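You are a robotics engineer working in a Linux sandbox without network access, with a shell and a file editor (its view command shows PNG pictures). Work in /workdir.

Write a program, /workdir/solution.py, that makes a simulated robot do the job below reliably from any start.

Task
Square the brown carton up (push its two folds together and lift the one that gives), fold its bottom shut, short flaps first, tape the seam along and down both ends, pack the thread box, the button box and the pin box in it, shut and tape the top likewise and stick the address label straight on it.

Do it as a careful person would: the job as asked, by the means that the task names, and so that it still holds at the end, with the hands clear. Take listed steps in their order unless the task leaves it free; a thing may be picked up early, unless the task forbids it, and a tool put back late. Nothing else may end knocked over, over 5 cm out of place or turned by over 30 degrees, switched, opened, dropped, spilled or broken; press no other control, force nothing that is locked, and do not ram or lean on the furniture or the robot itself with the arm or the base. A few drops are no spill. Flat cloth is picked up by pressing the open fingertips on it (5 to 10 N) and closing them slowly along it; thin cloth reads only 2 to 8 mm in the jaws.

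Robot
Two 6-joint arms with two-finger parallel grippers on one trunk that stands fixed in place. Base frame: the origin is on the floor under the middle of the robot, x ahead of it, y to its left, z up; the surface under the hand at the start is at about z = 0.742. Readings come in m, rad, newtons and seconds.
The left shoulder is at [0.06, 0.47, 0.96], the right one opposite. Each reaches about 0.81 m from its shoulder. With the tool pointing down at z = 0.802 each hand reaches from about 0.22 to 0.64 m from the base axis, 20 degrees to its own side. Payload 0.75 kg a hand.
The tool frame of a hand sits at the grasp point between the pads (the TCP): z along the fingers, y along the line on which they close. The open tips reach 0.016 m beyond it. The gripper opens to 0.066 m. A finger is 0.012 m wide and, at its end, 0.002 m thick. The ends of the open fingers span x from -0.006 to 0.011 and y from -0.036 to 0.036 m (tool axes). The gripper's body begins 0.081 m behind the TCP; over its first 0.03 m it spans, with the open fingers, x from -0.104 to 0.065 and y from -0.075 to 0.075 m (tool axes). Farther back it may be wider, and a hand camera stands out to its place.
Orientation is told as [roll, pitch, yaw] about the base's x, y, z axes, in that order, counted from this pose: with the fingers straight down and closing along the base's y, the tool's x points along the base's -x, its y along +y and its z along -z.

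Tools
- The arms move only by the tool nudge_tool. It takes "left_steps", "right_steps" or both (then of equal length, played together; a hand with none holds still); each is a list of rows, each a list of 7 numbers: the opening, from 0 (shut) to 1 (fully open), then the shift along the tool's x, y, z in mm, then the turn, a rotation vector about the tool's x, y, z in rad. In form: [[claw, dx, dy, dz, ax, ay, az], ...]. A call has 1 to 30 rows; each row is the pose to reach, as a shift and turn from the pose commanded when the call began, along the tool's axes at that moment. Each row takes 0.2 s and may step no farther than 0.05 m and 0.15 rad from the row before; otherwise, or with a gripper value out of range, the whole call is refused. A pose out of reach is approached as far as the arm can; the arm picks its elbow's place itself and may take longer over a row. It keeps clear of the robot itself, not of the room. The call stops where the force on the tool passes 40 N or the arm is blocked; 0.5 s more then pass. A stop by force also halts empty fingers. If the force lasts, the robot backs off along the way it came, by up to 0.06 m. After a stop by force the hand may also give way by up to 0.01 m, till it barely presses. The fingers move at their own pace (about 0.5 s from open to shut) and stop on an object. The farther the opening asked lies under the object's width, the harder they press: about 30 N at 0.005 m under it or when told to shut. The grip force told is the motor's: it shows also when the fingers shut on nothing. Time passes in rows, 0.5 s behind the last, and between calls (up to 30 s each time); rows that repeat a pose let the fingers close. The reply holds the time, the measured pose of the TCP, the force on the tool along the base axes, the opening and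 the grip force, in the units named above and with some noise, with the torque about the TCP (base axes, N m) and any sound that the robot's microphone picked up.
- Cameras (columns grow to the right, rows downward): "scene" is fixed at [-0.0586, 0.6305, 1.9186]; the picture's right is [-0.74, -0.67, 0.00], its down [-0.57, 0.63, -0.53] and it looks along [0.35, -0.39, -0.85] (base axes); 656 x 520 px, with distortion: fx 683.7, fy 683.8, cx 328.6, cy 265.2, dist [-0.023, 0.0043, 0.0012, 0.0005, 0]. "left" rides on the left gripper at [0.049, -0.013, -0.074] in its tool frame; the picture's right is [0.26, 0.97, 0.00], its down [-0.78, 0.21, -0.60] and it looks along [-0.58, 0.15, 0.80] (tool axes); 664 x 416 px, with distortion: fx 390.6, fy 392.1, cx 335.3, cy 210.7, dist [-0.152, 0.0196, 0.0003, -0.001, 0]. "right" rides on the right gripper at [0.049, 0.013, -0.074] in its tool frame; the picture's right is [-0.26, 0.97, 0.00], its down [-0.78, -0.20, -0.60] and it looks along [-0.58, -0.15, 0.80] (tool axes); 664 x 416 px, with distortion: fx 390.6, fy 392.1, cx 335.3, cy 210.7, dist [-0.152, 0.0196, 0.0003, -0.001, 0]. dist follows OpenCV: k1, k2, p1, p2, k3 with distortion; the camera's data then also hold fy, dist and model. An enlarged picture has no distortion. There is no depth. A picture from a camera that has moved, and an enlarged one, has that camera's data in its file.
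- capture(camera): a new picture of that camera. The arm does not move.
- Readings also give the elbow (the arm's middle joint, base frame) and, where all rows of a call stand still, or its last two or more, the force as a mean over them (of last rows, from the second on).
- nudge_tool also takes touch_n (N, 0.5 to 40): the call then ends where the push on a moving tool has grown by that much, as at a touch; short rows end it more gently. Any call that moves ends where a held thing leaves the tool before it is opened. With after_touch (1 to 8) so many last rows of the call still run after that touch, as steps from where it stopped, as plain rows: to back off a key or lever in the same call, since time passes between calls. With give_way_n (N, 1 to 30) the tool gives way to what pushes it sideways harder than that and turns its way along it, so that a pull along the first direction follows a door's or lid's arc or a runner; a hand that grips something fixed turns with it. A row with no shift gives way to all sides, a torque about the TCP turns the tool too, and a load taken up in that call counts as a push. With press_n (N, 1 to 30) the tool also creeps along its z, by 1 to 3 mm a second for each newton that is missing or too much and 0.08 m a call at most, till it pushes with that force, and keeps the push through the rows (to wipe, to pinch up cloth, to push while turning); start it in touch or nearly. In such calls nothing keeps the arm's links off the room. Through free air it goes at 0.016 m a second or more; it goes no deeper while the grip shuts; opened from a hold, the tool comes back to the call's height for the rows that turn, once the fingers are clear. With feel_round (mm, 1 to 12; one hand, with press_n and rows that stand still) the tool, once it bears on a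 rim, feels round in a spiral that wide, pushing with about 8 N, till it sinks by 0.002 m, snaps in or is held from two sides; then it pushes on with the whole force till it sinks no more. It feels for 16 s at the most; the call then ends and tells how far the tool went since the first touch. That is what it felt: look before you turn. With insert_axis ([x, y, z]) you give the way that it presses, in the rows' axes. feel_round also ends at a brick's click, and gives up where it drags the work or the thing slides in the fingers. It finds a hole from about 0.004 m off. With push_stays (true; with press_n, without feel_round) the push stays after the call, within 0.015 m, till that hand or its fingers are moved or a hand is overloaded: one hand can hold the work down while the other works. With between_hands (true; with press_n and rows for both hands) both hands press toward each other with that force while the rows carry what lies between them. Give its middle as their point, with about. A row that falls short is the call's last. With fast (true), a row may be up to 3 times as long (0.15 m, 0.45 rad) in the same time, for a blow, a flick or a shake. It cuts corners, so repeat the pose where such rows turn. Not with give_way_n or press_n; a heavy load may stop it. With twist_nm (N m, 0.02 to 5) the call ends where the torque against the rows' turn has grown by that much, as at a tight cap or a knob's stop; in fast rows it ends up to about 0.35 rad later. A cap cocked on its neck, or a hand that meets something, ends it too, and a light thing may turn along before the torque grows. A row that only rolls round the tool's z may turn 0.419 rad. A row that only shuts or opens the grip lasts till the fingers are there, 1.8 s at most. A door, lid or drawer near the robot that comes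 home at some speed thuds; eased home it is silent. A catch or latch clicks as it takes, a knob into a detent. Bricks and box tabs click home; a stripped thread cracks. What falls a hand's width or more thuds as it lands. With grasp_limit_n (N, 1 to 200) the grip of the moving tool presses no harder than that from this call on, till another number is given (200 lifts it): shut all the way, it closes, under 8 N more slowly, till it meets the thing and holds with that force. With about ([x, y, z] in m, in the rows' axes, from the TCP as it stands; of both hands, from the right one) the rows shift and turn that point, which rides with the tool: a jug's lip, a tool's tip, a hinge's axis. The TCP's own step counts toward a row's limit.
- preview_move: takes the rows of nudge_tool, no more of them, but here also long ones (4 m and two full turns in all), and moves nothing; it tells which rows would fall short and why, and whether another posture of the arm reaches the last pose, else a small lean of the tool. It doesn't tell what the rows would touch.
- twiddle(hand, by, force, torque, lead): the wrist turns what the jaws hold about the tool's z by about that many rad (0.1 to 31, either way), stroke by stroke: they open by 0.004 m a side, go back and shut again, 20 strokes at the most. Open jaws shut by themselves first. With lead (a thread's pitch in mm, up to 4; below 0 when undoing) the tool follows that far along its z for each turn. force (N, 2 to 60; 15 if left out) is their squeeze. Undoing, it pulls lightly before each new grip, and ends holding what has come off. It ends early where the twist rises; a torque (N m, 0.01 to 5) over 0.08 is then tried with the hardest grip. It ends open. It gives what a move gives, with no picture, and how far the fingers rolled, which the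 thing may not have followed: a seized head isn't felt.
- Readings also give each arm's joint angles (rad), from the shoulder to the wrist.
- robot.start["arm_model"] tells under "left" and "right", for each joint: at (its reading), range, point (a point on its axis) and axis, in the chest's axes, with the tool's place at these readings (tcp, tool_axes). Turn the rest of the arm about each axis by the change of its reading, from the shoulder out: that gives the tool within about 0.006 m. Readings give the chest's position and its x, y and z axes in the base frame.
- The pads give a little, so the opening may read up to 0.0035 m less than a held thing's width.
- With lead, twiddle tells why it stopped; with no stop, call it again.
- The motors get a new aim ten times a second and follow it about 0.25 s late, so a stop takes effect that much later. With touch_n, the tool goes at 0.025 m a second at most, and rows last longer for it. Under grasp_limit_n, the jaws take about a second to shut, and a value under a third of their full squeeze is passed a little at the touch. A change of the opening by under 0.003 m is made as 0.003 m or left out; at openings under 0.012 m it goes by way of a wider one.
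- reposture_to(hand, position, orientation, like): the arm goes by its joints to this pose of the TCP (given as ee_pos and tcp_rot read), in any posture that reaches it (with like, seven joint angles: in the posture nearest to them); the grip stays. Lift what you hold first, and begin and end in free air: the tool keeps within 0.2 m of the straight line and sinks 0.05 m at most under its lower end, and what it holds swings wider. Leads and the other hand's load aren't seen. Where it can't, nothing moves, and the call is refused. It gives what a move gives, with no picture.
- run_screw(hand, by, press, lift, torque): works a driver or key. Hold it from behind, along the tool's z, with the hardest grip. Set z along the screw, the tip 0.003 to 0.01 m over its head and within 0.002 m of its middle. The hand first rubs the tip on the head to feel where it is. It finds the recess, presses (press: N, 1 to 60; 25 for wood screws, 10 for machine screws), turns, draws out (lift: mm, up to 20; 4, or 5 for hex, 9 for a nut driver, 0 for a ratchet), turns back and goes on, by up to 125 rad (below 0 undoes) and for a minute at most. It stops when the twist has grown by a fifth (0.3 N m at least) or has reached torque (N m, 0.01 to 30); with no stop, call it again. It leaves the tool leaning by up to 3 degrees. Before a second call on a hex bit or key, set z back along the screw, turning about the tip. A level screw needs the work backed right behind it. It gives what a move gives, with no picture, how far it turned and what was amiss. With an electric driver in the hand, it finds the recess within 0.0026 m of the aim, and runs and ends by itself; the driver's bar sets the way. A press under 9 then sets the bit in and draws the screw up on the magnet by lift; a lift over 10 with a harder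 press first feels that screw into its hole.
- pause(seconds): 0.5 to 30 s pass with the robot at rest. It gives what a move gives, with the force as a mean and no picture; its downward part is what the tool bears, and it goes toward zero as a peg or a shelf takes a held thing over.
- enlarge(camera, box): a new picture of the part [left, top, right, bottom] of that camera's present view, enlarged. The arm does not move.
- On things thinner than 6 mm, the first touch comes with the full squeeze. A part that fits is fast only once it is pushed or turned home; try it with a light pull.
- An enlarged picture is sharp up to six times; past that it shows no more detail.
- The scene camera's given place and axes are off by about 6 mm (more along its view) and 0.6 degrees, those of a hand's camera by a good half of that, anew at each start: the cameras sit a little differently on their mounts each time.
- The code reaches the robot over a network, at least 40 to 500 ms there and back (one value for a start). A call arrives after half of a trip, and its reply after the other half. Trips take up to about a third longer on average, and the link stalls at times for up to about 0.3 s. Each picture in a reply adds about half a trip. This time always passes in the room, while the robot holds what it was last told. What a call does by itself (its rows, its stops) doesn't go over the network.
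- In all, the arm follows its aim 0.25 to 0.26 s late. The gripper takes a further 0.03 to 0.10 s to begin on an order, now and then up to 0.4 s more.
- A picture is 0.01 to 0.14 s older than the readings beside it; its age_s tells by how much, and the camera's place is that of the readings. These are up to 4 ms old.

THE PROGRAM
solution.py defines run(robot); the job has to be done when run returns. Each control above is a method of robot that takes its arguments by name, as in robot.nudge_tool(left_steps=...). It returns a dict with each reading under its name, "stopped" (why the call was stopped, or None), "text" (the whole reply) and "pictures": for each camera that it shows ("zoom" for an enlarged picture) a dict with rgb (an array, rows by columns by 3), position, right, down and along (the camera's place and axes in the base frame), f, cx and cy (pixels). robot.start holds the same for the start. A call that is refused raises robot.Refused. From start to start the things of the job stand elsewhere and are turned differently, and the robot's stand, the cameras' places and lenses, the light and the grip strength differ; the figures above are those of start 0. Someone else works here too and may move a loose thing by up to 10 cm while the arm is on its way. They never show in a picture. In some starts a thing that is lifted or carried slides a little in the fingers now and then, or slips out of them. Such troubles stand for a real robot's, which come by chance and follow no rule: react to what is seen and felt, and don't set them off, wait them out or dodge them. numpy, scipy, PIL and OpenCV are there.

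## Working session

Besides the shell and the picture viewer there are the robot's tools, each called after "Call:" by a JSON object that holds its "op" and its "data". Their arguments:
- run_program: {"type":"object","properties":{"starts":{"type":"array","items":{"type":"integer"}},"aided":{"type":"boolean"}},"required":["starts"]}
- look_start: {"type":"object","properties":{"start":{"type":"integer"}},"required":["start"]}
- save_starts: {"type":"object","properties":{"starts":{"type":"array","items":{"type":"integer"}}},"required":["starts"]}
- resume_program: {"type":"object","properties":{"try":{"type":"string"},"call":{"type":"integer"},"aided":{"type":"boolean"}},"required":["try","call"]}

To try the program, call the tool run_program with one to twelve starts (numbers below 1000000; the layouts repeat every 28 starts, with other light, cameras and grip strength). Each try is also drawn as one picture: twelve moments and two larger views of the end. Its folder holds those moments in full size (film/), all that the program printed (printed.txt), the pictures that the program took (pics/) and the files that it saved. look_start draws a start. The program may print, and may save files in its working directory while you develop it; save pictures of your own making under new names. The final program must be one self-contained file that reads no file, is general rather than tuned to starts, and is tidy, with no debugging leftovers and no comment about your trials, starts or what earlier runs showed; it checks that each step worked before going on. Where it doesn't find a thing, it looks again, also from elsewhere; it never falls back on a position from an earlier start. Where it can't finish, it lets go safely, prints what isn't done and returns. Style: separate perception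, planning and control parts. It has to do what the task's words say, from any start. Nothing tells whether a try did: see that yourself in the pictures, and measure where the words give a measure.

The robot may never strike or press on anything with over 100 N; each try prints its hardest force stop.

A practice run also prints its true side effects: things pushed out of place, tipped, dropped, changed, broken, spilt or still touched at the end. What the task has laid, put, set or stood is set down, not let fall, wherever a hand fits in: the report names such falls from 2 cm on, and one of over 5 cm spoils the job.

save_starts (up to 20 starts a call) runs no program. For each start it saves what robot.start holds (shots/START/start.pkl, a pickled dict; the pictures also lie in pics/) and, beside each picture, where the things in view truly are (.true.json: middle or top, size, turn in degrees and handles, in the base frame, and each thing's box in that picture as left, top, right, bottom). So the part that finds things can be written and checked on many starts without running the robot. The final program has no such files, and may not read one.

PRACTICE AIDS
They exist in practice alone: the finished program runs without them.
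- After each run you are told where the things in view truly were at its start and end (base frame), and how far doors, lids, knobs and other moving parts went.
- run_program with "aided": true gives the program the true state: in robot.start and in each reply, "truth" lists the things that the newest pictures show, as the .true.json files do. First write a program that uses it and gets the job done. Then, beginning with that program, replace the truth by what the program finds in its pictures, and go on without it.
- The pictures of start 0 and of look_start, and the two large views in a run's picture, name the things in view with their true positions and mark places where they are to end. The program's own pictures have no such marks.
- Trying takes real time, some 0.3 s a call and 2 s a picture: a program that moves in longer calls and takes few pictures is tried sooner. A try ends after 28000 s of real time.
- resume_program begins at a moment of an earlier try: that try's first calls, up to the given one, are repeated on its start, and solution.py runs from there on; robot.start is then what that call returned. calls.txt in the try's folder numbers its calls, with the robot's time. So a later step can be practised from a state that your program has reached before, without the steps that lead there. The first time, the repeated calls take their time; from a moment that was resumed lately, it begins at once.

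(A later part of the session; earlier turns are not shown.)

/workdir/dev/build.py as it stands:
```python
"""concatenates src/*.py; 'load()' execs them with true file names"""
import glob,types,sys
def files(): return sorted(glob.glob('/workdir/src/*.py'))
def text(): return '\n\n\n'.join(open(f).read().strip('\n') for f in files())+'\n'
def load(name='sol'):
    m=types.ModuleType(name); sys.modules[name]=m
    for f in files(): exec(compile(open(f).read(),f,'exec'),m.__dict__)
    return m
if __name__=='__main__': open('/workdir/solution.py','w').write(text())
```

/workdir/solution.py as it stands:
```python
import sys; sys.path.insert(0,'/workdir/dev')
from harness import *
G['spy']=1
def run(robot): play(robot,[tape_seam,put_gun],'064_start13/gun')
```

```bash
cd /workdir; cat src/30*.py
```

```text
# ======================================================================================
# Perception: pictures, and the fitting of shapes to them
# ======================================================================================

class View:
    """A picture with the place of its camera, and the colour of each pixel by name.

    Colours are judged against that of the table. Dark pixels near the given balls are taken
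    for the robot and count neither for nor against a fit.
    """

    def __init__(self, picture, balls, table_colour=None, pose=None):
        self.position, self.axes = pose or camera_pose(picture)
        self.focal = vec(picture["f"], picture.get("fy", picture["f"]))
        self.centre = vec(picture["cx"], picture["cy"])
        self.lens = picture["dist"] if picture.get("dist") is not None else np.zeros(5)
        self.rgb = cv2.GaussianBlur(picture["rgb"].astype(np.float32), (0, 0), 0.8)
        self.size = np.array(self.rgb.shape[1::-1])
        logs = np.log(self.rgb + 8)
        self.table_colour = self._table_colour(logs) if table_colour is None else table_colour
        red, green, blue = np.moveaxis(logs - self.table_colour.astype(np.float32), -1, 0)
        clipped = self.rgb[..., 0] > 248
        red = np.where(clipped, np.maximum(red, (green - 0.42 * blue) / 0.58), red)
        self.light = (red + green + blue) / 3
        self.warmth = red - blue
        self.hue = green - red + 0.42 * self.warmth
        self.hidden = self._robot_pixels(*balls)
        self._colours = {}

    def _table_colour(self, logs):
        x, y = np.meshgrid(np.linspace(0.33, 0.6, 40), np.linspace(-0.55, 0.55, 120))
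        pixels = self.project(np.stack([x, y, np.full_like(x, TABLE_Z)], -1).reshape(-1, 3))
        pixels = pixels[self.shows(pixels)].astype(int)
        samples = logs[pixels[:, 1], pixels[:, 0]] if len(pixels) > 200 else logs.reshape(-1, 3)
        light = samples.sum(1)
        return np.median(samples[light >= np.percentile(light, 75)], 0)

    def _robot_pixels(self, centres, radii):
        near = np.zeros(self.light.shape, np.uint8)
        depths = self.depth(centres)
        for pixel, depth, radius in zip(self.project(centres), depths, radii):
            if depth > 0.01:
                size = self.focal[0] * (radius + 0.012) / depth
                cv2.circle(near, tuple(int(v) for v in pixel), int(size), 1, -1)
        grey = (self.light < -0.45) & (self.warmth < -0.08) | (self.light < -1.1) & (
            self.warmth < 0.3)
        robot = (near & grey & (np.abs(self.hue) < 0.15) & (self.warmth > -0.5)).astype(np.uint8)
        robot = cv2.morphologyEx(robot, cv2.MORPH_OPEN, np.ones((3, 3), np.uint8))
        return cv2.dilate(robot, np.ones((5, 5), np.uint8)).astype(np.float32)

    def colour(self, name):
        """How surely each pixel has this colour, from 0 to 1."""
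        if name not in self._colours:
            sure = COLOURS[name](self.light, self.warmth, self.hue)
            self._colours[name] = sure.astype(np.float32)
        return self._colours[name]

    def depth(self, points):
        return (points - self.position) @ self.axes[:, 2]

    def project(self, points, pose=None):
        position, axes = pose or (self.position, self.axes)
        local = (points - position) @ axes
        depth = np.maximum(local[..., 2], 0.002)
        x, y = local[..., 0] / depth, local[..., 1] / depth
        k1, k2, p1, p2, _ = self.lens
        r = np.minimum(x * x + y * y, 2.0)
        scale = 1 + k1 * r + k2 * r * r
        return np.stack([x * scale + 2 * p1 * x * y + p2 * (r + 2 * x * x),
                         y * scale + 2 * p2 * x * y + p1 * (r + 2 * y * y)],
                        -1) * self.focal + self.centre

    def shows(self, pixels):
        return ((pixels > 2) & (pixels < self.size - 3)).all(-1)

    def read(self, image, pixels, outside=0.0):
        """Values of an image at a two-dimensional array of pixel positions."""
        if pixels.size == 0:
            return np.zeros(pixels.shape[:-1] + image.shape[2:], np.float32)
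        return cv2.remap(image, np.clip(pixels, -9, 9000).astype(np.float32), None,
                         cv2.INTER_LINEAR, borderMode=cv2.BORDER_CONSTANT, borderValue=outside)

    def clear(self, pixels):
        return self.read(self.hidden, pixels, 1.0) < 0.1


def camera_pose(picture):
    return (np.array(picture["position"], float),
            axes_from(np.array(picture["along"], float), np.array(picture["down"], float)))


def untinted(hue, width=0.1):
    return ramp(np.abs(hue), width + 0.1, width)


COLOURS = {
    "card": lambda light, warmth, hue: (ramp(warmth, 0.15, 0.27) * ramp(warmth, 1.05, 0.8)
                                        * untinted(hue)),
    "tape": lambda light, warmth, hue: ramp(warmth, 0.55, 0.75) * untinted(hue, 0.17),
    "red": lambda light, warmth, hue: ramp(hue, -0.08, -0.2) * ramp(warmth, -0.05, 0.1),
    "purple": lambda light, warmth, hue: ramp(hue, -0.08, -0.2) * ramp(warmth, 0.05, -0.1),
    "green": lambda light, warmth, hue: ramp(hue, 0.08, 0.2),
    "blue": lambda light, warmth, hue: ramp(warmth, -0.42, -0.58) * untinted(hue, 0.15),
    "white": lambda light, warmth, hue: (ramp(warmth, 0.03, -0.1) * ramp(light, -0.6, -0.35)
                                         * untinted(hue)),
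    "dark": lambda light, warmth, hue: (ramp(light, -0.45, -0.75) * ramp(warmth, 0.1, -0.05)
                                        * ramp(warmth, -0.6, -0.45) * untinted(hue)),
}


class Solid(NamedTuple):
    """A convex prism: a counter-clockwise polygon between two heights."""
    polygon: np.ndarray
    low: float
    high: float
    colour: str


def slab(x, y, z, colour):
    return Solid(np.array([(x[0], y[0]), (x[1], y[0]), (x[1], y[1]), (x[0], y[1])]), *z, colour)


def disc(centre, radius, z, colour, corners=24):
    angles = np.arange(corners) * 2 * np.pi / corners
    radius *= 2 / (1 + np.cos(np.pi / corners))
    return Solid(centre + radius * np.c_[np.cos(angles), np.sin(angles)], *z, colour)


class Shape:
    """Solids with points along their edges; links maps joint angles to the solids' frames."""

    def __init__(self, solids, spacing=0.008, links=None):
        self.solids, self.links = solids, links
        self.colours = np.array([solid.colour for solid in solids])
        faces = max(len(solid.polygon) for solid in solids) + 2
        self.normals = np.zeros((len(solids), faces, 3))
        self.offsets = np.ones((len(solids), faces))
        rows = []
        for index, solid in enumerate(solids):
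            low = np.c_[solid.polygon, np.full(len(solid.polygon), solid.low)]
            high = low + (solid.high - solid.low) * Z
            sides = unit(np.cross(np.roll(low, -1, 0) - low, Z))
            self.normals[index, :len(low) + 2] = np.vstack([sides, Z, -Z])
            self.offsets[index, :len(low) + 2] = np.r_[dot(sides, low), solid.high, -solid.low]
            for i, side in enumerate(sides):
                j = (i + 1) % len(low)
                for a, b, other in ((low[i], low[j], -Z), (high[i], high[j], Z),
                                    (low[i], high[i], sides[i - 1])):
                    count = round(norm(b - a) / spacing) if solid.colour else 0
                    rows += [(index, a + (b - a) * (k + 0.5) / count, unit(b - a), side, other)
                             for k in range(count)]
        self.owner, self.points, self.tangents, self.face_a, self.face_b = map(
            np.array, zip(*rows))


class Thing:
    """A shape at a place, with the angles of its joints."""

    def __init__(self, shape, p, R, joints=()):
        self.shape, self.p, self.R, self.joints = shape, p, R, np.array(joints, float)
        if shape.links:
            axes, places = shape.links(self.joints)
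        else:
            axes, places = np.tile(LEVEL, (len(shape.solids), 1, 1)), np.zeros((1, 3))
        self.axes = R @ axes
        self.places = np.broadcast_to(p + places @ R.T, (len(axes), 3))

    def at(self, p=None, R=None, joints=None):
        return type(self)(self.shape, self.p if p is None else p, self.R if R is None else R,
                          self.joints if joints is None else joints)

    def changed(self, change):
        """Shifted by change[:3], turned by change[3:6] and with change[6:] added to the joints."""
        return self.at(self.p + change[:3], rot(np.radians(change[3:6])) @ self.R,
                       self.joints + change[6:])

    def carried(self, before, after):
        """Where it gets to when a frame that holds it goes from one pose to another."""
        R = after[1] @ before[1].T
        return self.at(after[0] + R @ (self.p - before[0]), R @ self.R)

    def point(self, local):
        return self.p + self.R @ local

    def edge_points(self, indices):
        owner = self.shape.owner[indices]
        return self.places[owner] + turned(self.axes[owner], self.shape.points[indices])

    def corners(self, index):
        solid = self.shape.solids[index]
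        local = np.vstack([np.c_[solid.polygon, np.full(len(solid.polygon), z)]
                           for z in (solid.low, solid.high)])
        return self.places[index] + local @ self.axes[index].T

    def blocks(self):
        blocks = []
        for solid, axes, place in zip(self.shape.solids, self.axes, self.places):
            low, high = np.r_[solid.polygon.min(0), solid.low], np.r_[solid.polygon.max(0),
                                                                      solid.high]
            blocks.append(Block(place + axes @ (low + high) / 2, (high - low) / 2, axes))
        return blocks

    def hit(self, origin, directions):
        """How far each ray goes until it meets the thing, and which solid it meets."""
        normals = self.shape.normals @ np.swapaxes(self.axes, 1, 2)
        gaps = self.shape.offsets - dot(normals, (origin - self.places)[:, None])
        rates = (normals.reshape(-1, 3) @ directions.T).reshape(*gaps.shape, -1)
        times = gaps[..., None] / np.where(rates == 0, 1e-12, rates)
        enter = np.where(rates < 0, times, 0).max(1)
        leave = np.where(rates >= 0, times, np.inf).min(1)
        lengths = np.where(enter < leave, enter, np.inf)
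        return lengths.min(0), lengths.argmin(0)


class Outline:
    """The edge points of a thing that a view should show, with their outward normals in it.

    A point is free where another colour lies behind it; elsewhere only shading marks it.
    """

    def __init__(self, thing, view, others=()):
        shape, axes = thing.shape, thing.axes[thing.shape.owner]
        points = thing.edge_points(slice(None))
        rays = unit(points - view.position)
        a, b = turned(axes, shape.face_a), turned(axes, shape.face_b)
        index = np.flatnonzero((dot(a, rays) * dot(b, rays) < 0) & view.shows(
            view.project(points)) & (view.depth(points) > 0.03))
        points, rays, axes = points[index], rays[index], axes[index]
        across = np.cross(turned(axes, shape.tangents[index]), rays)
        outward = unit(across) * np.sign(dot(across, (a + b)[index]))[:, None]
        distance, colours = norm(points - view.position), shape.colours[shape.owner[index]]
        probes = np.vstack([rays, unit(points + 0.003 * outward - view.position)])
        seen = (points[:, 2] > TABLE_Z - 0.004) & (norm(across) > 0.3)
        nearest, free, flush = np.full(len(index), np.inf), np.ones_like(seen), ~seen
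        for body in (thing, *others):
            (ahead, beside), (_, solid) = (np.split(v, 2) for v in body.hit(view.position, probes))
            seen &= (ahead > distance - 0.002) & (beside > distance - 0.02)
            closer = beside < nearest
            nearest = np.minimum(nearest, beside)
            free = np.where(closer, body.shape.colours[solid] != colours, free)
            level = np.abs(dot(body.axes[solid][:, :, 2], axes[:, :, 2])) > 0.85
            flush = np.where(closer, level & (beside < distance + 0.009), flush)
        keep = seen & (free | ~flush)
        self.view, self.index, self.free = view, index[keep], free[keep]
        self.points, self.colours = points[keep], colours[keep]
        self.pixels = view.project(self.points)
        along = view.project(self.points + 0.001 * np.cross(outward, rays)[keep]) - self.pixels
        step = view.project(self.points + 0.001 * outward[keep]) - self.pixels
        normals = unit(along[:, ::-1] * vec(1, -1))
        self.normals = normals * np.sign(dot(normals, step))[:, None]
        self.scale = 1000 * np.abs(dot(self.normals, step))

    def _profile(self, offsets):
        """Pixels along the normals, and how surely each has its edge point's own colour."""
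        pixels = self.pixels[:, None] + offsets[..., None] * self.normals[:, None]
        own = np.zeros(pixels.shape[:2], np.float32)
        for colour in set(self.colours):
            rows = self.colours == colour
            own[rows] = self.view.read(self.view.colour(colour), pixels[rows])
        return pixels, own

    def evidence(self, width):
        """For each point that is not hidden: whether an edge lies within width, from -1 to 1."""
        pixels, own = self._profile(np.maximum(width * self.scale, 2.0)[:, None] * vec(-1, 1))
        light = self.view.read(self.view.light, pixels)
        shading = own[:, 0] * ramp(np.abs(light[:, 0] - light[:, 1]), 0.03, 0.15)
        value = np.where(self.free, np.maximum(own[:, 0] - own[:, 1], 0.5 * shading
                                               - (own[:, 1] > own[:, 0] + 0.5)), shading)
        return value[self.view.clear(pixels).all(1)]

    def matches(self, reach):
        """The likeliest edge within reach of each point: its pixel and its weight."""
        limits = np.maximum(reach * self.scale, 2.0)
        span = int(min(limits.max(initial=2), 90)) + 4
        steps = np.arange(-span, span + 1.0)
        pixels, own = self._profile(steps[None])
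        rgb = self.view.read(self.view.rgb, pixels)
        clear = self.view.clear(pixels)
        change = norm(rgb[:, 2:] - rgb[:, :-2])
        strength = change[:, 2:-2] / (norm(rgb[:, 3:-3]) + 60)
        inside, outside = own[:, :-6], own[:, 6:]
        likely = np.where(self.free[:, None], np.maximum(inside - outside, 0.15 * inside), inside)
        peak = (change[:, 2:-2] >= change[:, 1:-3]) & (change[:, 2:-2] > change[:, 3:-1])
        offsets = steps[3:-3] / limits[:, None]
        merit = likely * ramp(strength, 0.015, 0.12) * (
            peak & clear[:, :-6] & clear[:, 6:] & (np.abs(offsets) <= 1))
        best = (merit * np.sqrt(strength) * np.exp(-offsets ** 2)).argmax(1)
        rows = np.arange(len(best))
        before, here, after = (change[rows, best + k] for k in (1, 2, 3))
        shift = np.clip((after - before) / np.maximum(4 * here - 2 * before - 2 * after, 1e-6),
                        -0.5, 0.5)
        found = self.pixels + (steps[3:-3][best] + shift)[:, None] * self.normals
        return found, merit[rows, best]


def evidence(thing, views, width, others=()):
    return np.concatenate([Outline(thing, view, others).evidence(width) for view in views])


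def score(thing, views, width, others=()):
    return (evidence(thing, views, width, others) - 0.3).sum()


def agreement(thing, views, others=(), least=15):
    """The share of the thing's outline that the views bear out."""
    values = evidence(thing, views, 0.003, others)
    return values.sum() / max(len(values), least)


def robust_step(misses, slopes, weights, x, rounds=8):
    """The change of x that best cancels the misses, outliers aside, and keeps x near zero."""
    step = np.zeros(len(x))
    for _ in range(rounds):
        trusted = slopes.T * (weights / (1 + (misses + slopes @ step) ** 2))
        step = np.linalg.solve(trusted @ slopes + np.eye(len(x)), -trusted @ misses - x)
    return step


def refine(thing, views, spread, others=(), reaches=(0.012, 0.008, 0.005, 0.003, 0.002)):
    """Moves a thing until its outline lies on the edges in the views.

    spread tells for each entry of a change how far the thing may be off; 0 holds it.
    """
    free = np.flatnonzero(spread)
    steps = np.eye(len(spread))[free] * np.asarray(spread)[free, None]
    x = np.zeros(len(free))
    for reach in reaches:
        now = thing.changed(x @ steps)
        outlines = [Outline(now, view, others) for view in views]
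        found, weights = zip(*(outline.matches(reach) for outline in outlines))

        def misses(body):
            return np.concatenate([
                dot(o.view.project(body.edge_points(o.index)) - pixels, o.normals) / o.scale
                for o, pixels in zip(outlines, found)]) / (reach / 3)

        start = misses(now)
        slopes = np.array([misses(thing.changed((x + 0.01 * e) @ steps)) - start
                           for e in np.eye(len(x))]).T / 0.01
        x = x + robust_step(start, slopes, 0.5 * np.concatenate(weights), x)
    return thing.changed(x @ steps)


def sweep(thing, views, entry, amounts, width, others=()):
    """The best of the thing changed in one entry by each of the amounts."""
    change = np.eye(6 + len(thing.joints))[entry]
    return max((thing.changed(amount * change) for amount in amounts),
               key=lambda trial: score(trial, views, width, others))


def fill(image, corners, value):
    cv2.fillConvexPoly(image, cv2.convexHull(np.round(corners).astype(np.int32)), value)


def covered(view, pixels, colour, things):
    """Whether things that are known account for this colour at the pixels."""
    mask = np.zeros(view.light.shape, np.uint8)
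    for thing in things:
        for index in np.flatnonzero(thing.shape.colours == colour):
            corners = thing.corners(index)
            if view.depth(corners).min() > 0.02:
                fill(mask, view.project(np.linspace(corners, np.roll(corners, 1, 0), 8)
                                        .reshape(-1, 3)), 1)
    return view.read(cv2.dilate(mask, np.ones((5, 5), np.uint8)), pixels) > 0


def sightings(thing, views, region, turns, others=(), count=5, cell=0.004):
    """Where in a region of the table the thing may lie, turned by any of turns, best first.

    Each of its colours is mapped as from above and matched with bands along its borders.
    """
    margin, (x0, x1, y0, y1) = 0.24, region
    xs, ys = np.arange(x0 - margin, x1 + margin, cell), np.arange(y0 - margin, y1 + margin, cell)
    half = int(margin / cell)
    tops = [block.centre[2] + np.abs(block.axes[2]) @ block.half for block in thing.blocks()]
    maps = {}
    for colour in set(thing.shape.colours) - {""}:
        height = np.mean(np.array(tops)[thing.shape.colours == colour])
        grid = np.stack(np.meshgrid(xs, ys, [height], indexing="ij"), -1)[:, :, 0]
        total, seen = 0.0, 0.5
        for view in views:
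            pixels = view.project(grid)
            clear = view.clear(pixels) & ~covered(view, pixels, colour, others)
            total = total + clear * (view.read(view.colour(colour), pixels) - 0.3)
            seen = seen + clear
        maps[colour] = (total / seen).astype(np.float32)
    found = []
    for angle in turns:
        trial = thing.at(R=turn(Z, angle) @ thing.R)
        plan = np.full((2 * half + 1,) * 2, 255, np.uint8)
        for index in np.argsort(tops):
            if thing.shape.colours[index] in maps:
                corners = (trial.corners(index) - trial.p)[:, 1::-1] / cell + half
                fill(plan, corners, list(maps).index(thing.shape.colours[index]))
        votes = 0.0
        for number, colour_map in enumerate(maps.values()):
            mask, band = (plan == number).astype(np.uint8), np.ones((9, 9), np.uint8)
            pattern = 2.0 * mask - cv2.erode(mask, band) - cv2.dilate(mask, band)
            votes = votes + cv2.matchTemplate(colour_map, pattern.astype(np.float32), cv2.TM_CCORR)
        for _ in range(2):
            i, j = np.unravel_index(votes.argmax(), votes.shape)
            found.append((votes[i, j], angle, trial.at(p=vec(xs[i + half], ys[j + half],
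                                                             thing.p[2]))))
            votes[max(i - 10, 0):i + 11, max(j - 10, 0):j + 11] = -np.inf
    best = []
    for _, angle, trial in sorted(found, key=lambda entry: -entry[0]):
        if all(norm(trial.p - other.p) > 0.025 or abs(wrap(angle - other_angle)) > 25
               for other_angle, other in best):
            best.append((angle, trial))
    return [trial for _, trial in best[:count]]


def silhouette_matches(thing, middle, view, colour, turns, reach, count=3):
    """The thing, turned about middle and slid by up to reach, where its silhouette fits best."""
    colours = (view.colour(colour) - 0.4) * (1 - view.hidden)
    slopes = np.array([view.project(middle + 0.01 * axis) - view.project(middle) for axis in (X, Y)]).T / 0.01
    span = int(reach * norm(slopes).max())
    padded = cv2.copyMakeBorder(colours, *[span] * 4, cv2.BORDER_CONSTANT, value=0)
    found = []
    for angle in turns:
        trial = thing.carried((middle, LEVEL), (middle, turn(Z, angle)))
        mask = np.zeros(colours.shape, np.uint8)
        for index in range(len(trial.axes)):
            fill(mask, view.project(trial.corners(index)), 1)
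        band = np.ones((2 * int(0.012 * norm(slopes).max()) + 1,) * 2, np.uint8)
        pattern = 2.0 * mask - cv2.erode(mask, band) - cv2.dilate(mask, band)
        votes = cv2.matchTemplate(padded, pattern.astype(np.float32), cv2.TM_CCORR)
        row, column = np.unravel_index(votes.argmax(), votes.shape)
        shift = np.linalg.solve(slopes, vec(column, row) - span)
        found.append((votes[row, column], trial.at(trial.p + np.r_[shift, 0])))
    return [trial for _, trial in sorted(found, key=lambda entry: -entry[0])[:count]]
```

```bash
cd /workdir; cat src/35*.py; cat dev/harness.py; cat dev/L
```

```text
# ======================================================================================
# Perception: the things of the job
# ======================================================================================

TABLE_Z, MAT_Z = 0.74, 0.742
MAT_SHAPE = Shape([slab((-0.145, 0.145), (-0.19, 0.19), (-0.0005, 0), "green")], 0.006)
POSTER_SHAPE = Shape([slab((0, 0.305), (-0.215, 0.215), (-0.003, 0), "white")], 0.01)

LENGTH, WIDTH, HEIGHT, FLAP, CARD = 0.2, 0.14, 0.096, 0.0712, 0.0034
SHORT_FLAP_DROP = 0.004
FRONT, FAR_END, BACK, NEAR_END = range(4)
UPPER, LOWER = 1, 5


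def carton_links(joints):
    """Frames of the walls, upper and lower flaps: x along the wall, z out of the carton."""
    side = WIDTH * blend(X, Y, joints[0])
    corners = np.array([ZERO, LENGTH * X, LENGTH * X + side, side]) - LENGTH / 2 * X
    along = unit(np.roll(corners, -1, 0) - corners)
    out = np.cross(along, Z)
    walls = np.stack([along, np.tile(Z, (4, 1)), out], -1)
    middles = (corners + np.roll(corners, -1, 0)) / 2 + CARD / 2 * out
    hinges = (HEIGHT / 2 - SHORT_FLAP_DROP * vec(0, 1, 0, 1))[:, None] * Z
    upper = walls @ about(0, -np.radians(joints[UPPER:UPPER + 4]))
    lower = walls @ about(2, np.pi) @ about(0, -np.radians(joints[LOWER:LOWER + 4]))
    return np.vstack([walls, upper, lower]), np.vstack([middles, middles + hinges,
                                                        middles - hinges])


def carton_shape():
    card = (-CARD / 2, CARD / 2)
    long_wall = slab((-LENGTH / 2, LENGTH / 2), (-HEIGHT / 2, HEIGHT / 2), card, "card")
    low = HEIGHT / 2 - SHORT_FLAP_DROP
    short_wall = slab((-WIDTH / 2, WIDTH / 2), (-low, low), card, "card")
    long_flap = slab((-LENGTH / 2, LENGTH / 2), (0, FLAP), card, "card")
    short_flap = slab((0.004 - WIDTH / 2, WIDTH / 2 - 0.004), (0, FLAP), card, "card")
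    return Shape([long_wall, short_wall] * 2 + [long_flap, short_flap] * 4, 0.01, carton_links)


CARTON_SHAPE = carton_shape()


class Carton(Thing):
    """The carton. Its frame lies on the inside of the front wall: u along it, v into the carton
    and w toward the upper flaps. Its joints are the angle between the walls, then how far each
    upper and each lower flap is folded in."""

    @property
    def u(self):
        return self.R[:, 0]

    @property
    def v(self):
        return self.R[:, 1]

    @property
    def corner_angle(self):
        return self.joints[0]

    @property
    def centre(self):
        return self.p + WIDTH / 2 * blend(self.u, self.v, self.corner_angle)

    @property
    def top(self):
        return self.centre + HEIGHT / 2 * self.R[:, 2]

    def with_joints(self, first, *angles):
        joints = self.joints.copy()
        joints[first:first + len(angles)] = angles
        return self.at(joints=joints)


def lying_carton(x, y, yaw, corner_angle=2.0):
    R = turn(Z, yaw) @ turn(X, 90)
    return Carton(CARTON_SHAPE, vec(x, y, MAT_Z + CARD), R, [corner_angle] + [0] * 8)


def standing_carton(centre, yaw, upper=(0, 0, 0, 0), lower_shut=False):
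    R = turn(Z, yaw)
    height = MAT_Z + HEIGHT / 2 + (CARD / 2 if lower_shut else FLAP)
    p = vec(centre[0], centre[1], height) - WIDTH / 2 * R[:, 1]
    return Carton(CARTON_SHAPE, p, R, [90, *upper] + [90 * lower_shut] * 4)


def box_shape(length, width, height, colour):
    return Shape([slab((-length / 2, length / 2), (-width / 2, width / 2),
                       (-height / 2, height / 2), colour)], 0.005)


BOX_SIZES = {"thread box": vec(0.105, 0.052, 0.034), "button box": vec(0.082, 0.048, 0.032),
             "pin box": vec(0.072, 0.044, 0.026)}
BOX_SHAPES = {name: box_shape(*size, colour)
              for (name, size), colour in zip(BOX_SIZES.items(), ("green", "purple", "red"))}

# The gun's frame: origin in the middle of the roll, x toward the roller, z along the roll's axis.
ROLLER, ROLLER_RADIUS = vec(0.104, -0.058, 0), 0.0125
HANDLE_WIDTH, GUN_MASS = 0.02, 0.45
GUN_Z = TABLE_Z + 0.029
GUN_SHAPE = Shape([
    disc(vec(0, 0), 0.055, (-0.024, 0.024), "tape"),
    disc(vec(0, 0), 0.037, (0.024, 0.025), "blue"),
    slab((-0.191, -0.06), (-0.0355, -0.0145), (-0.0155, 0.0155), "blue"),
    disc(ROLLER[:2], ROLLER_RADIUS, (-0.024, 0.024), "tape", 12),
    Solid(np.array([(0.0485, 0.023), (0.0925, -0.064), (0.0935, -0.0635), (0.0495, 0.0235)]),
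          -0.024, 0.024, "tape"),
    Solid(np.array([(0.0945, -0.0335), (0.112, -0.05), (0.113, -0.049), (0.0955, -0.0325)]),
          -0.024, 0.024, "tape"),
    Solid(np.array([(-0.075, -0.04), (0.1, -0.066), (0.115, -0.055), (0.1, -0.03), (0, 0.015),
                    (-0.075, 0.015)]), -0.029, -0.027, ""),
], 0.006)

# The label's frame: x from the end that is free on the feeder to the other end.
LABEL_LENGTH, LABEL_WIDTH, LABEL_Z = 0.1, 0.062, TABLE_Z + 0.0755
LABEL_SOLID = slab((-LABEL_LENGTH / 2, LABEL_LENGTH / 2), (-LABEL_WIDTH / 2, LABEL_WIDTH / 2),
                   (-0.0003, 0), "white")
FEEDER_SOLID = slab((-0.016, 0.091), (-0.059, 0.059), (TABLE_Z - LABEL_Z, -0.0005), "dark")
LABEL_SHAPE = Shape([LABEL_SOLID], 0.004)
FEEDER_SHAPE = Shape([FEEDER_SOLID, LABEL_SOLID], 0.005)
BARE_FEEDER_SHAPE = Shape([FEEDER_SOLID], 0.005)


class Kind(NamedTuple):
    """A thing that lies loose on the table, and how well its outline must agree with pictures."""
    model: Thing
    radius: float
    period: int
    least: float


CARTON, GUN, FEEDER, LABEL = "carton", "tape gun", "label feeder", "label"
KINDS = {CARTON: Kind(lying_carton(0, 0, 0), 0.22, 360, 0.55),
         GUN: Kind(Thing(GUN_SHAPE, GUN_Z * Z, LEVEL), 0.17, 360, 0.42),
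         FEEDER: Kind(Thing(FEEDER_SHAPE, LABEL_Z * Z, LEVEL), 0.11, 360, 0.42),
         **{name: Kind(Thing(BOX_SHAPES[name], (TABLE_Z + size[2] / 2) * Z, LEVEL), 0.07, 180, 0.55)
            for name, size in BOX_SIZES.items()}}
ON_TABLE = (0.02, 0.02, 0, 0, 0, 10)


def held_still(thing, spread):
    return np.r_[spread, np.zeros(6 + len(thing.joints) - len(spread))]


def best_fit(trials, views, others=(), spread=ON_TABLE):
    """Refines each trial; gives the best and its agreement with the views."""
    fits = [refine(trial, views, held_still(trial, spread), others) for trial in trials]
    best = max(fits, key=lambda fit: score(fit, views, 0.002, others))
    return best, agreement(best, views, others)


def find(kind, views, region, others=()):
    """A thing's best place in a region of the table, and its agreement with the views."""
    trials = sightings(kind.model, views, region, np.arange(0, kind.period, 10), others)
    return best_fit(trials, views, others)


def slit_darkness(carton, views):
    """How much darker the views are where the slits between the flat carton's flaps should be."""
    across = WIDTH - LENGTH / 2 - 0.002 + np.linspace(-0.012, 0.012, 13)
    points = np.array([[carton.point(vec(s, 0.006, sign * w)) for s in across]
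                       for sign in (-1, 1) for w in np.linspace(0.06, 0.11, 6)])
    total = 0.0
    for view in views:
        pixels = view.project(points)
        light = view.read(view.light, pixels)[view.clear(pixels).all(1)]
        total += np.clip(light[:, [0, -1]].min(1) - light[:, 3:-3].min(1), 0, 0.4).sum()
    return total


def right_way_round(carton, views):
    """The flat carton looks the same when turned by half a turn, save for its slits."""
    other = carton.at(carton.p + WIDTH * carton.u, turn(Z, 180) @ carton.R)
    return max((carton, other), key=lambda trial: slit_darkness(trial, views))


def fit_carton(carton, views, others, loose=()):
    """Fits the carton's place, and its joints; those named in loose may be at any angle."""
    spread = np.r_[0.01, 0.01, 0, 0, 0, 5, 4, [5] * 4, [0] * 4]
    carton = refine(carton, views, spread, others, (0.02, 0.012, 0.008))
    for joint in loose:
        angles = np.arange(5, 130, 8) if joint == 0 else np.arange(-14, 91 if joint % 2 else 107, 8)
        carton = sweep(carton, views, 6 + joint, angles - carton.joints[joint], 0.004, others)
    return refine(carton, views, spread, others, (0.008, 0.005, 0.003, 0.002))


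def track_carton(guesses, views, others, loose=()):
    """The carton as the views show it, and its agreement; the first view is the scene's."""
    fits = [fit_carton(guesses[0], views, others, loose)]
    if agreement(fits[0], views, others) < 0.5:
        fits += [fit_carton(trial, views, others, loose) for guess in guesses
                 for trial in silhouette_matches(guess, guess.centre, views[0], "card", range(-50, 51, 10), 0.13)]
    best = max(fits, key=lambda fit: score(fit, views, 0.003, others))
    return best, agreement(best, views, others)


def fit_held_gun(gun, hand_pose, views, others):
    """The gun as it hangs in the fingers, about whose closing line it may have swung."""
    p, R = hand_pose
    trials = [gun.carried((p, LEVEL), (p, turn(R[:, 1], swing))) for swing in (0, -8, 8, -18, 18)]
    return best_fit(trials, views, others, (0.006, 0.006, 0.006, 4, 4, 4))


def find_poster(mat, view):
    """The poster that leans behind the mat, or None."""
    trials = [Thing(POSTER_SHAPE, mat.p + vec(x, y, 0), turn(Z, yaw) @ turn(Y, -60))
              for x in np.arange(0.16, 0.42, 0.02) for y in np.arange(-0.175, 0.18, 0.035)
              for yaw in range(-12, 13, 6)]
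    trials.sort(key=lambda trial: -score(trial, [view], 0.012))
    fits = [refine(trial, [view], (0.02, 0.02, 0, 0, 0, 5), reaches=(0.03, 0.02, 0.012, 0.006))
            for trial in trials[:4]]
    best = max(fits, key=lambda fit: score(fit, [view], 0.005))
    return best if evidence(best, [view], 0.006).sum() > 25 else None
"""dev wrapper: logs, stores every shot with truth, checkpoints. solution.py: from harness import *; def run(robot): play(robot,[steps],ckpt)"""
import sys,os,io,pickle,time,traceback; sys.path.insert(0,'/workdir/dev')
import build; sol=build.load()
from sol import *
np.set_printoptions(precision=4,suppress=True,linewidth=220)
LOG=None; G=dict(n=0,truth={},t0=time.time(),place=None)
def log(*a):
    global LOG
    LOG=LOG or open('log.txt','a',buffering=1); print(f"[{G['n']}]",*a,file=LOG)
sol.print=log
def shapes():
    d={k:v for k,v in vars(sol).items() if isinstance(v,Shape)}; d.update(BOX_SHAPES); return d
def dump(o,f):
    ids={id(v):k for k,v in shapes().items()}
    class P(pickle.Pickler):
        def persistent_id(s,x): return 'robot' if isinstance(x,Proxy) else ids.get(id(x)) if isinstance(x,Shape) else None
    P(f).dump(o)
def undump(f,robot=None):
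    class U(pickle.Unpickler):
        def persistent_load(s,k): return robot if k=='robot' else shapes()[k]
    return U(f).load()
class Proxy:
    def __init__(s,r): s.r=r; s.start=r.start; s.Refused=r.Refused; G['truth']={t['name']:t for t in r.start.get('truth',[])}
    def __getattr__(s,name):
        if name.startswith('__'): raise AttributeError(name)
        def f(**k):
            try: r=getattr(s.r,name)(**k)
            except s.Refused as e: log('REFUSED',name,str(e)[:150]); raise
            G['n']+=1; G['last']=r
            if r.get('pictures'): G['seen']={t['name']:t for t in r.get('truth',[])}; G['truth'].update(G['seen'])
            if r.get('stopped') or 'out of reach' in r.get('text',''): log('!!',r.get('stopped') or [l for l in r['text'].split('\n') if 'out of reach' in l][0][:170])
            if r.get('heard'): log('heard',r['heard'])
            return r
        return f
_shoot=Workplace.shoot
def shoot(s,camera,box=None):
    sh=_shoot(s,camera,box); pic=dict(sh.picture); pic['rgb']=cv2.imencode('.png',pic['rgb'])[1]
    with open('shots.pkl','ab') as f: dump(dict(n=G['n'],shot=sh._replace(picture=pic),truth=G.get('seen',{}),things=dict(s.things),hands={h:s.arms[h].pose for h in SIDES}),f)
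    return sh
Workplace.shoot=shoot
def load_shots(run):
    out=[]; f=open(f'/workdir/runs/{run}/shots.pkl','rb')
    while True:
        try: d=undump(f)
        except EOFError: return out
        out.append(d)
def decoded(d): return d['shot']._replace(picture=dict(d['shot'].picture,rgb=cv2.imdecode(d['shot'].picture['rgb'],1)))
def save(place,name):
    with open(name+'.pkl','wb') as f: dump((G['n'],G['truth'],place),f)
    log('CKPT',name,f"t={G.get('last',{}).get('time_s',0):.0f} real={time.time()-G['t0']:.0f}")
def restore(path,robot=None):
    G['n'],G['truth'],place=undump(open(f'/workdir/runs/{path}.pkl','rb'),robot); return place
def show(place,tag='',*hs):
    o=tag
    for h in hs or SIDES:
        H=place.arms[h]; p,R=H.pose; o+=f" |{h[0]} {(p*1000).round().astype(int)} e{np.round((p-H.aim.p)*1000).astype(int)} r{np.round(np.degrees(rotvec(R@H.aim.R.T))).astype(int)} F{H.force.round().astype(int)} g{H.opening*1000:.0f}"
    log(o)
def play(robot,steps,ckpt=None):
    r=Proxy(robot); place=restore(ckpt,r) if ckpt else Workplace(r); G['place']=place
    if ckpt: place.arms._note(robot.start)
    for i,s in enumerate(steps):
        try: s(place)
        except Trouble as e: log('TROUBLE',s.__name__,e,[f'{f.name}:{f.lineno}' for f in traceback.extract_tb(e.__traceback__)][1:]); save(place,'trouble'); return
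        except Exception: log(traceback.format_exc()[-1200:]); return
        save(place,s.__name__)
def truth_things():
    import layouts; return layouts.from_truth(G['truth'])
def joints(tag=''):
    T=G.get('seen',{}); c=T.get('brown carton')
    log('   true',tag,' '.join(f"{''.join(w[0] if w!='back' else 'K' for w in n.split()[2:])}={t['now']:.0f}" for n,t in sorted(T.items()) if 'now' in t and 'carton' in n and abs(t['now'])>.9 and 'back wall' not in n),(c['centre'],c['yaw'],c['tilt']) if c else '')
def errors(place):
    T=G['truth']; o=''
    for k,n,off,da in ((CARTON,'brown carton',ZERO,0),(GUN,'blue tape gun',vec(.037,.0075,0),0),(FEEDER,'address label',ZERO,90),*((b,b,ZERO,0) for b in BOX_SIZES)):
        if k in place.things and n in T:
            t=place.things[k]; o+=f" {k.split()[0]} {((t.p-vec(*T[n]['centre'])-turn(Z,T[n]['yaw'])@off)*1000).round().astype(int)[:2]}{wrap(heading(t.R[:,0])-T[n]['yaw']-da,KINDS[k].period):.0f}"
    log('   errors',o)

def true_carton():
    T=G['truth']; W=[vec(*T[k]['centre']) for k in ('brown carton','brown carton back wall') if k in T]; return (np.mean(W,0).round(3),T['brown carton']['yaw'])
_track=sol.track
def track(*a,**k):
    r=_track(*a,**k); joints(str(true_carton())); return r
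sol.track=track
def named(name,f): g=lambda p:f(p); g.__name__=name; return g

def true_gun():
    t=G.get('seen',{}).get('blue tape gun'); return t
_roll=sol.roll
def roll(place,stages,hold=0):
    r=_roll(place,stages,hold); spy(place,stages[-1]); return r
sol.roll=roll
def spy(place,tag):
    c=place.things[CARTON]; H=place.arms[RIGHT]; o=''
    if G.get('spy'):
        place.shoot_closely(H.point(),.1); g=H.held.carried(HOME,H.pose); T=G['seen']
        if 'blue tape gun' in T: t=gun_truth(T['blue tape gun'],g.R); o=f"true {(c.R.T@(t.point(ROLLER)-c.top)*1000).round()} rot {np.degrees(rotvec(g.R.T@t.R)).round(1)} {T.get('brown carton',{}).get('centre')}"
    log('  roll',tag,'at',(c.R.T@(H.point()-c.top)*1000).round(),o,'F',(c.R.T@H.force).round(),'g',round(H.opening*1000,1),'q2',H.q[2].round(2))
_settle=Arms.settle
def settle(s,*sides,**k):
    n=G['n']; e0=[(s[h].point()-s[h].point(s[h].aim[:2]))*1000 for h in sides]; _settle(s,*sides,**k)
    if G.get('spy'): log('  settle',G['n']-n,[(a.round(),((s[h].point()-s[h].point(s[h].aim[:2]))*1000).round()) for a,h in zip(e0,sides)])
Arms.settle=settle
def gun_truth(t,R):
    c=vec(*t['centre']); h=vec(*t['handles'][0])-c
    def f(x):
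        Q=rot(x)@R; g=Q[:,0]
        return np.r_[(Q@[-.094,-.0175,0]-h)/.001,(Q[2,2]-np.cos(np.radians(t['tilt'])))/.01,g@turn(Z,t['yaw'])[:,1]/.01,x/.5]
    Q=rot(least_squares(f,np.zeros(3)).x)@R; return Thing(GUN_SHAPE,c+Q@vec(.037,.0075,0),Q)
_send=Arms._send
def send(s,rows,options):
    before={h:s[h].read_q.copy() for h in rows}
    _send(s,rows,options)
    with open('moves.pkl','ab') as f:
        for h,row in rows.items():
            H=s[h]; qs=[nearest_form(posture(h,c.p,c.R),H.read_q) for c in row[-3:]]
            pickle.dump(dict(n=G['n'],side=h,sent=qs,read=H.read_q,before=before[h],rub=H.rubbing,load=H.load,centre=H.load_centre,push=H.aim.push,bias=H.bias,step=H.in_step,opt=bool(options),off=H.offsets,aim=H.aimed_q),f)
Arms._send=send
#!/bin/bash
# prints log(s) of the last N run folders
for d in $(ls -d /workdir/runs/*/ | sort -V | tail -${1:-1}); do echo "== $(basename $d)"; grep -v "${2:-^$}" $d/log.txt | cut -c1-260 | tail -${3:-60}; done
```

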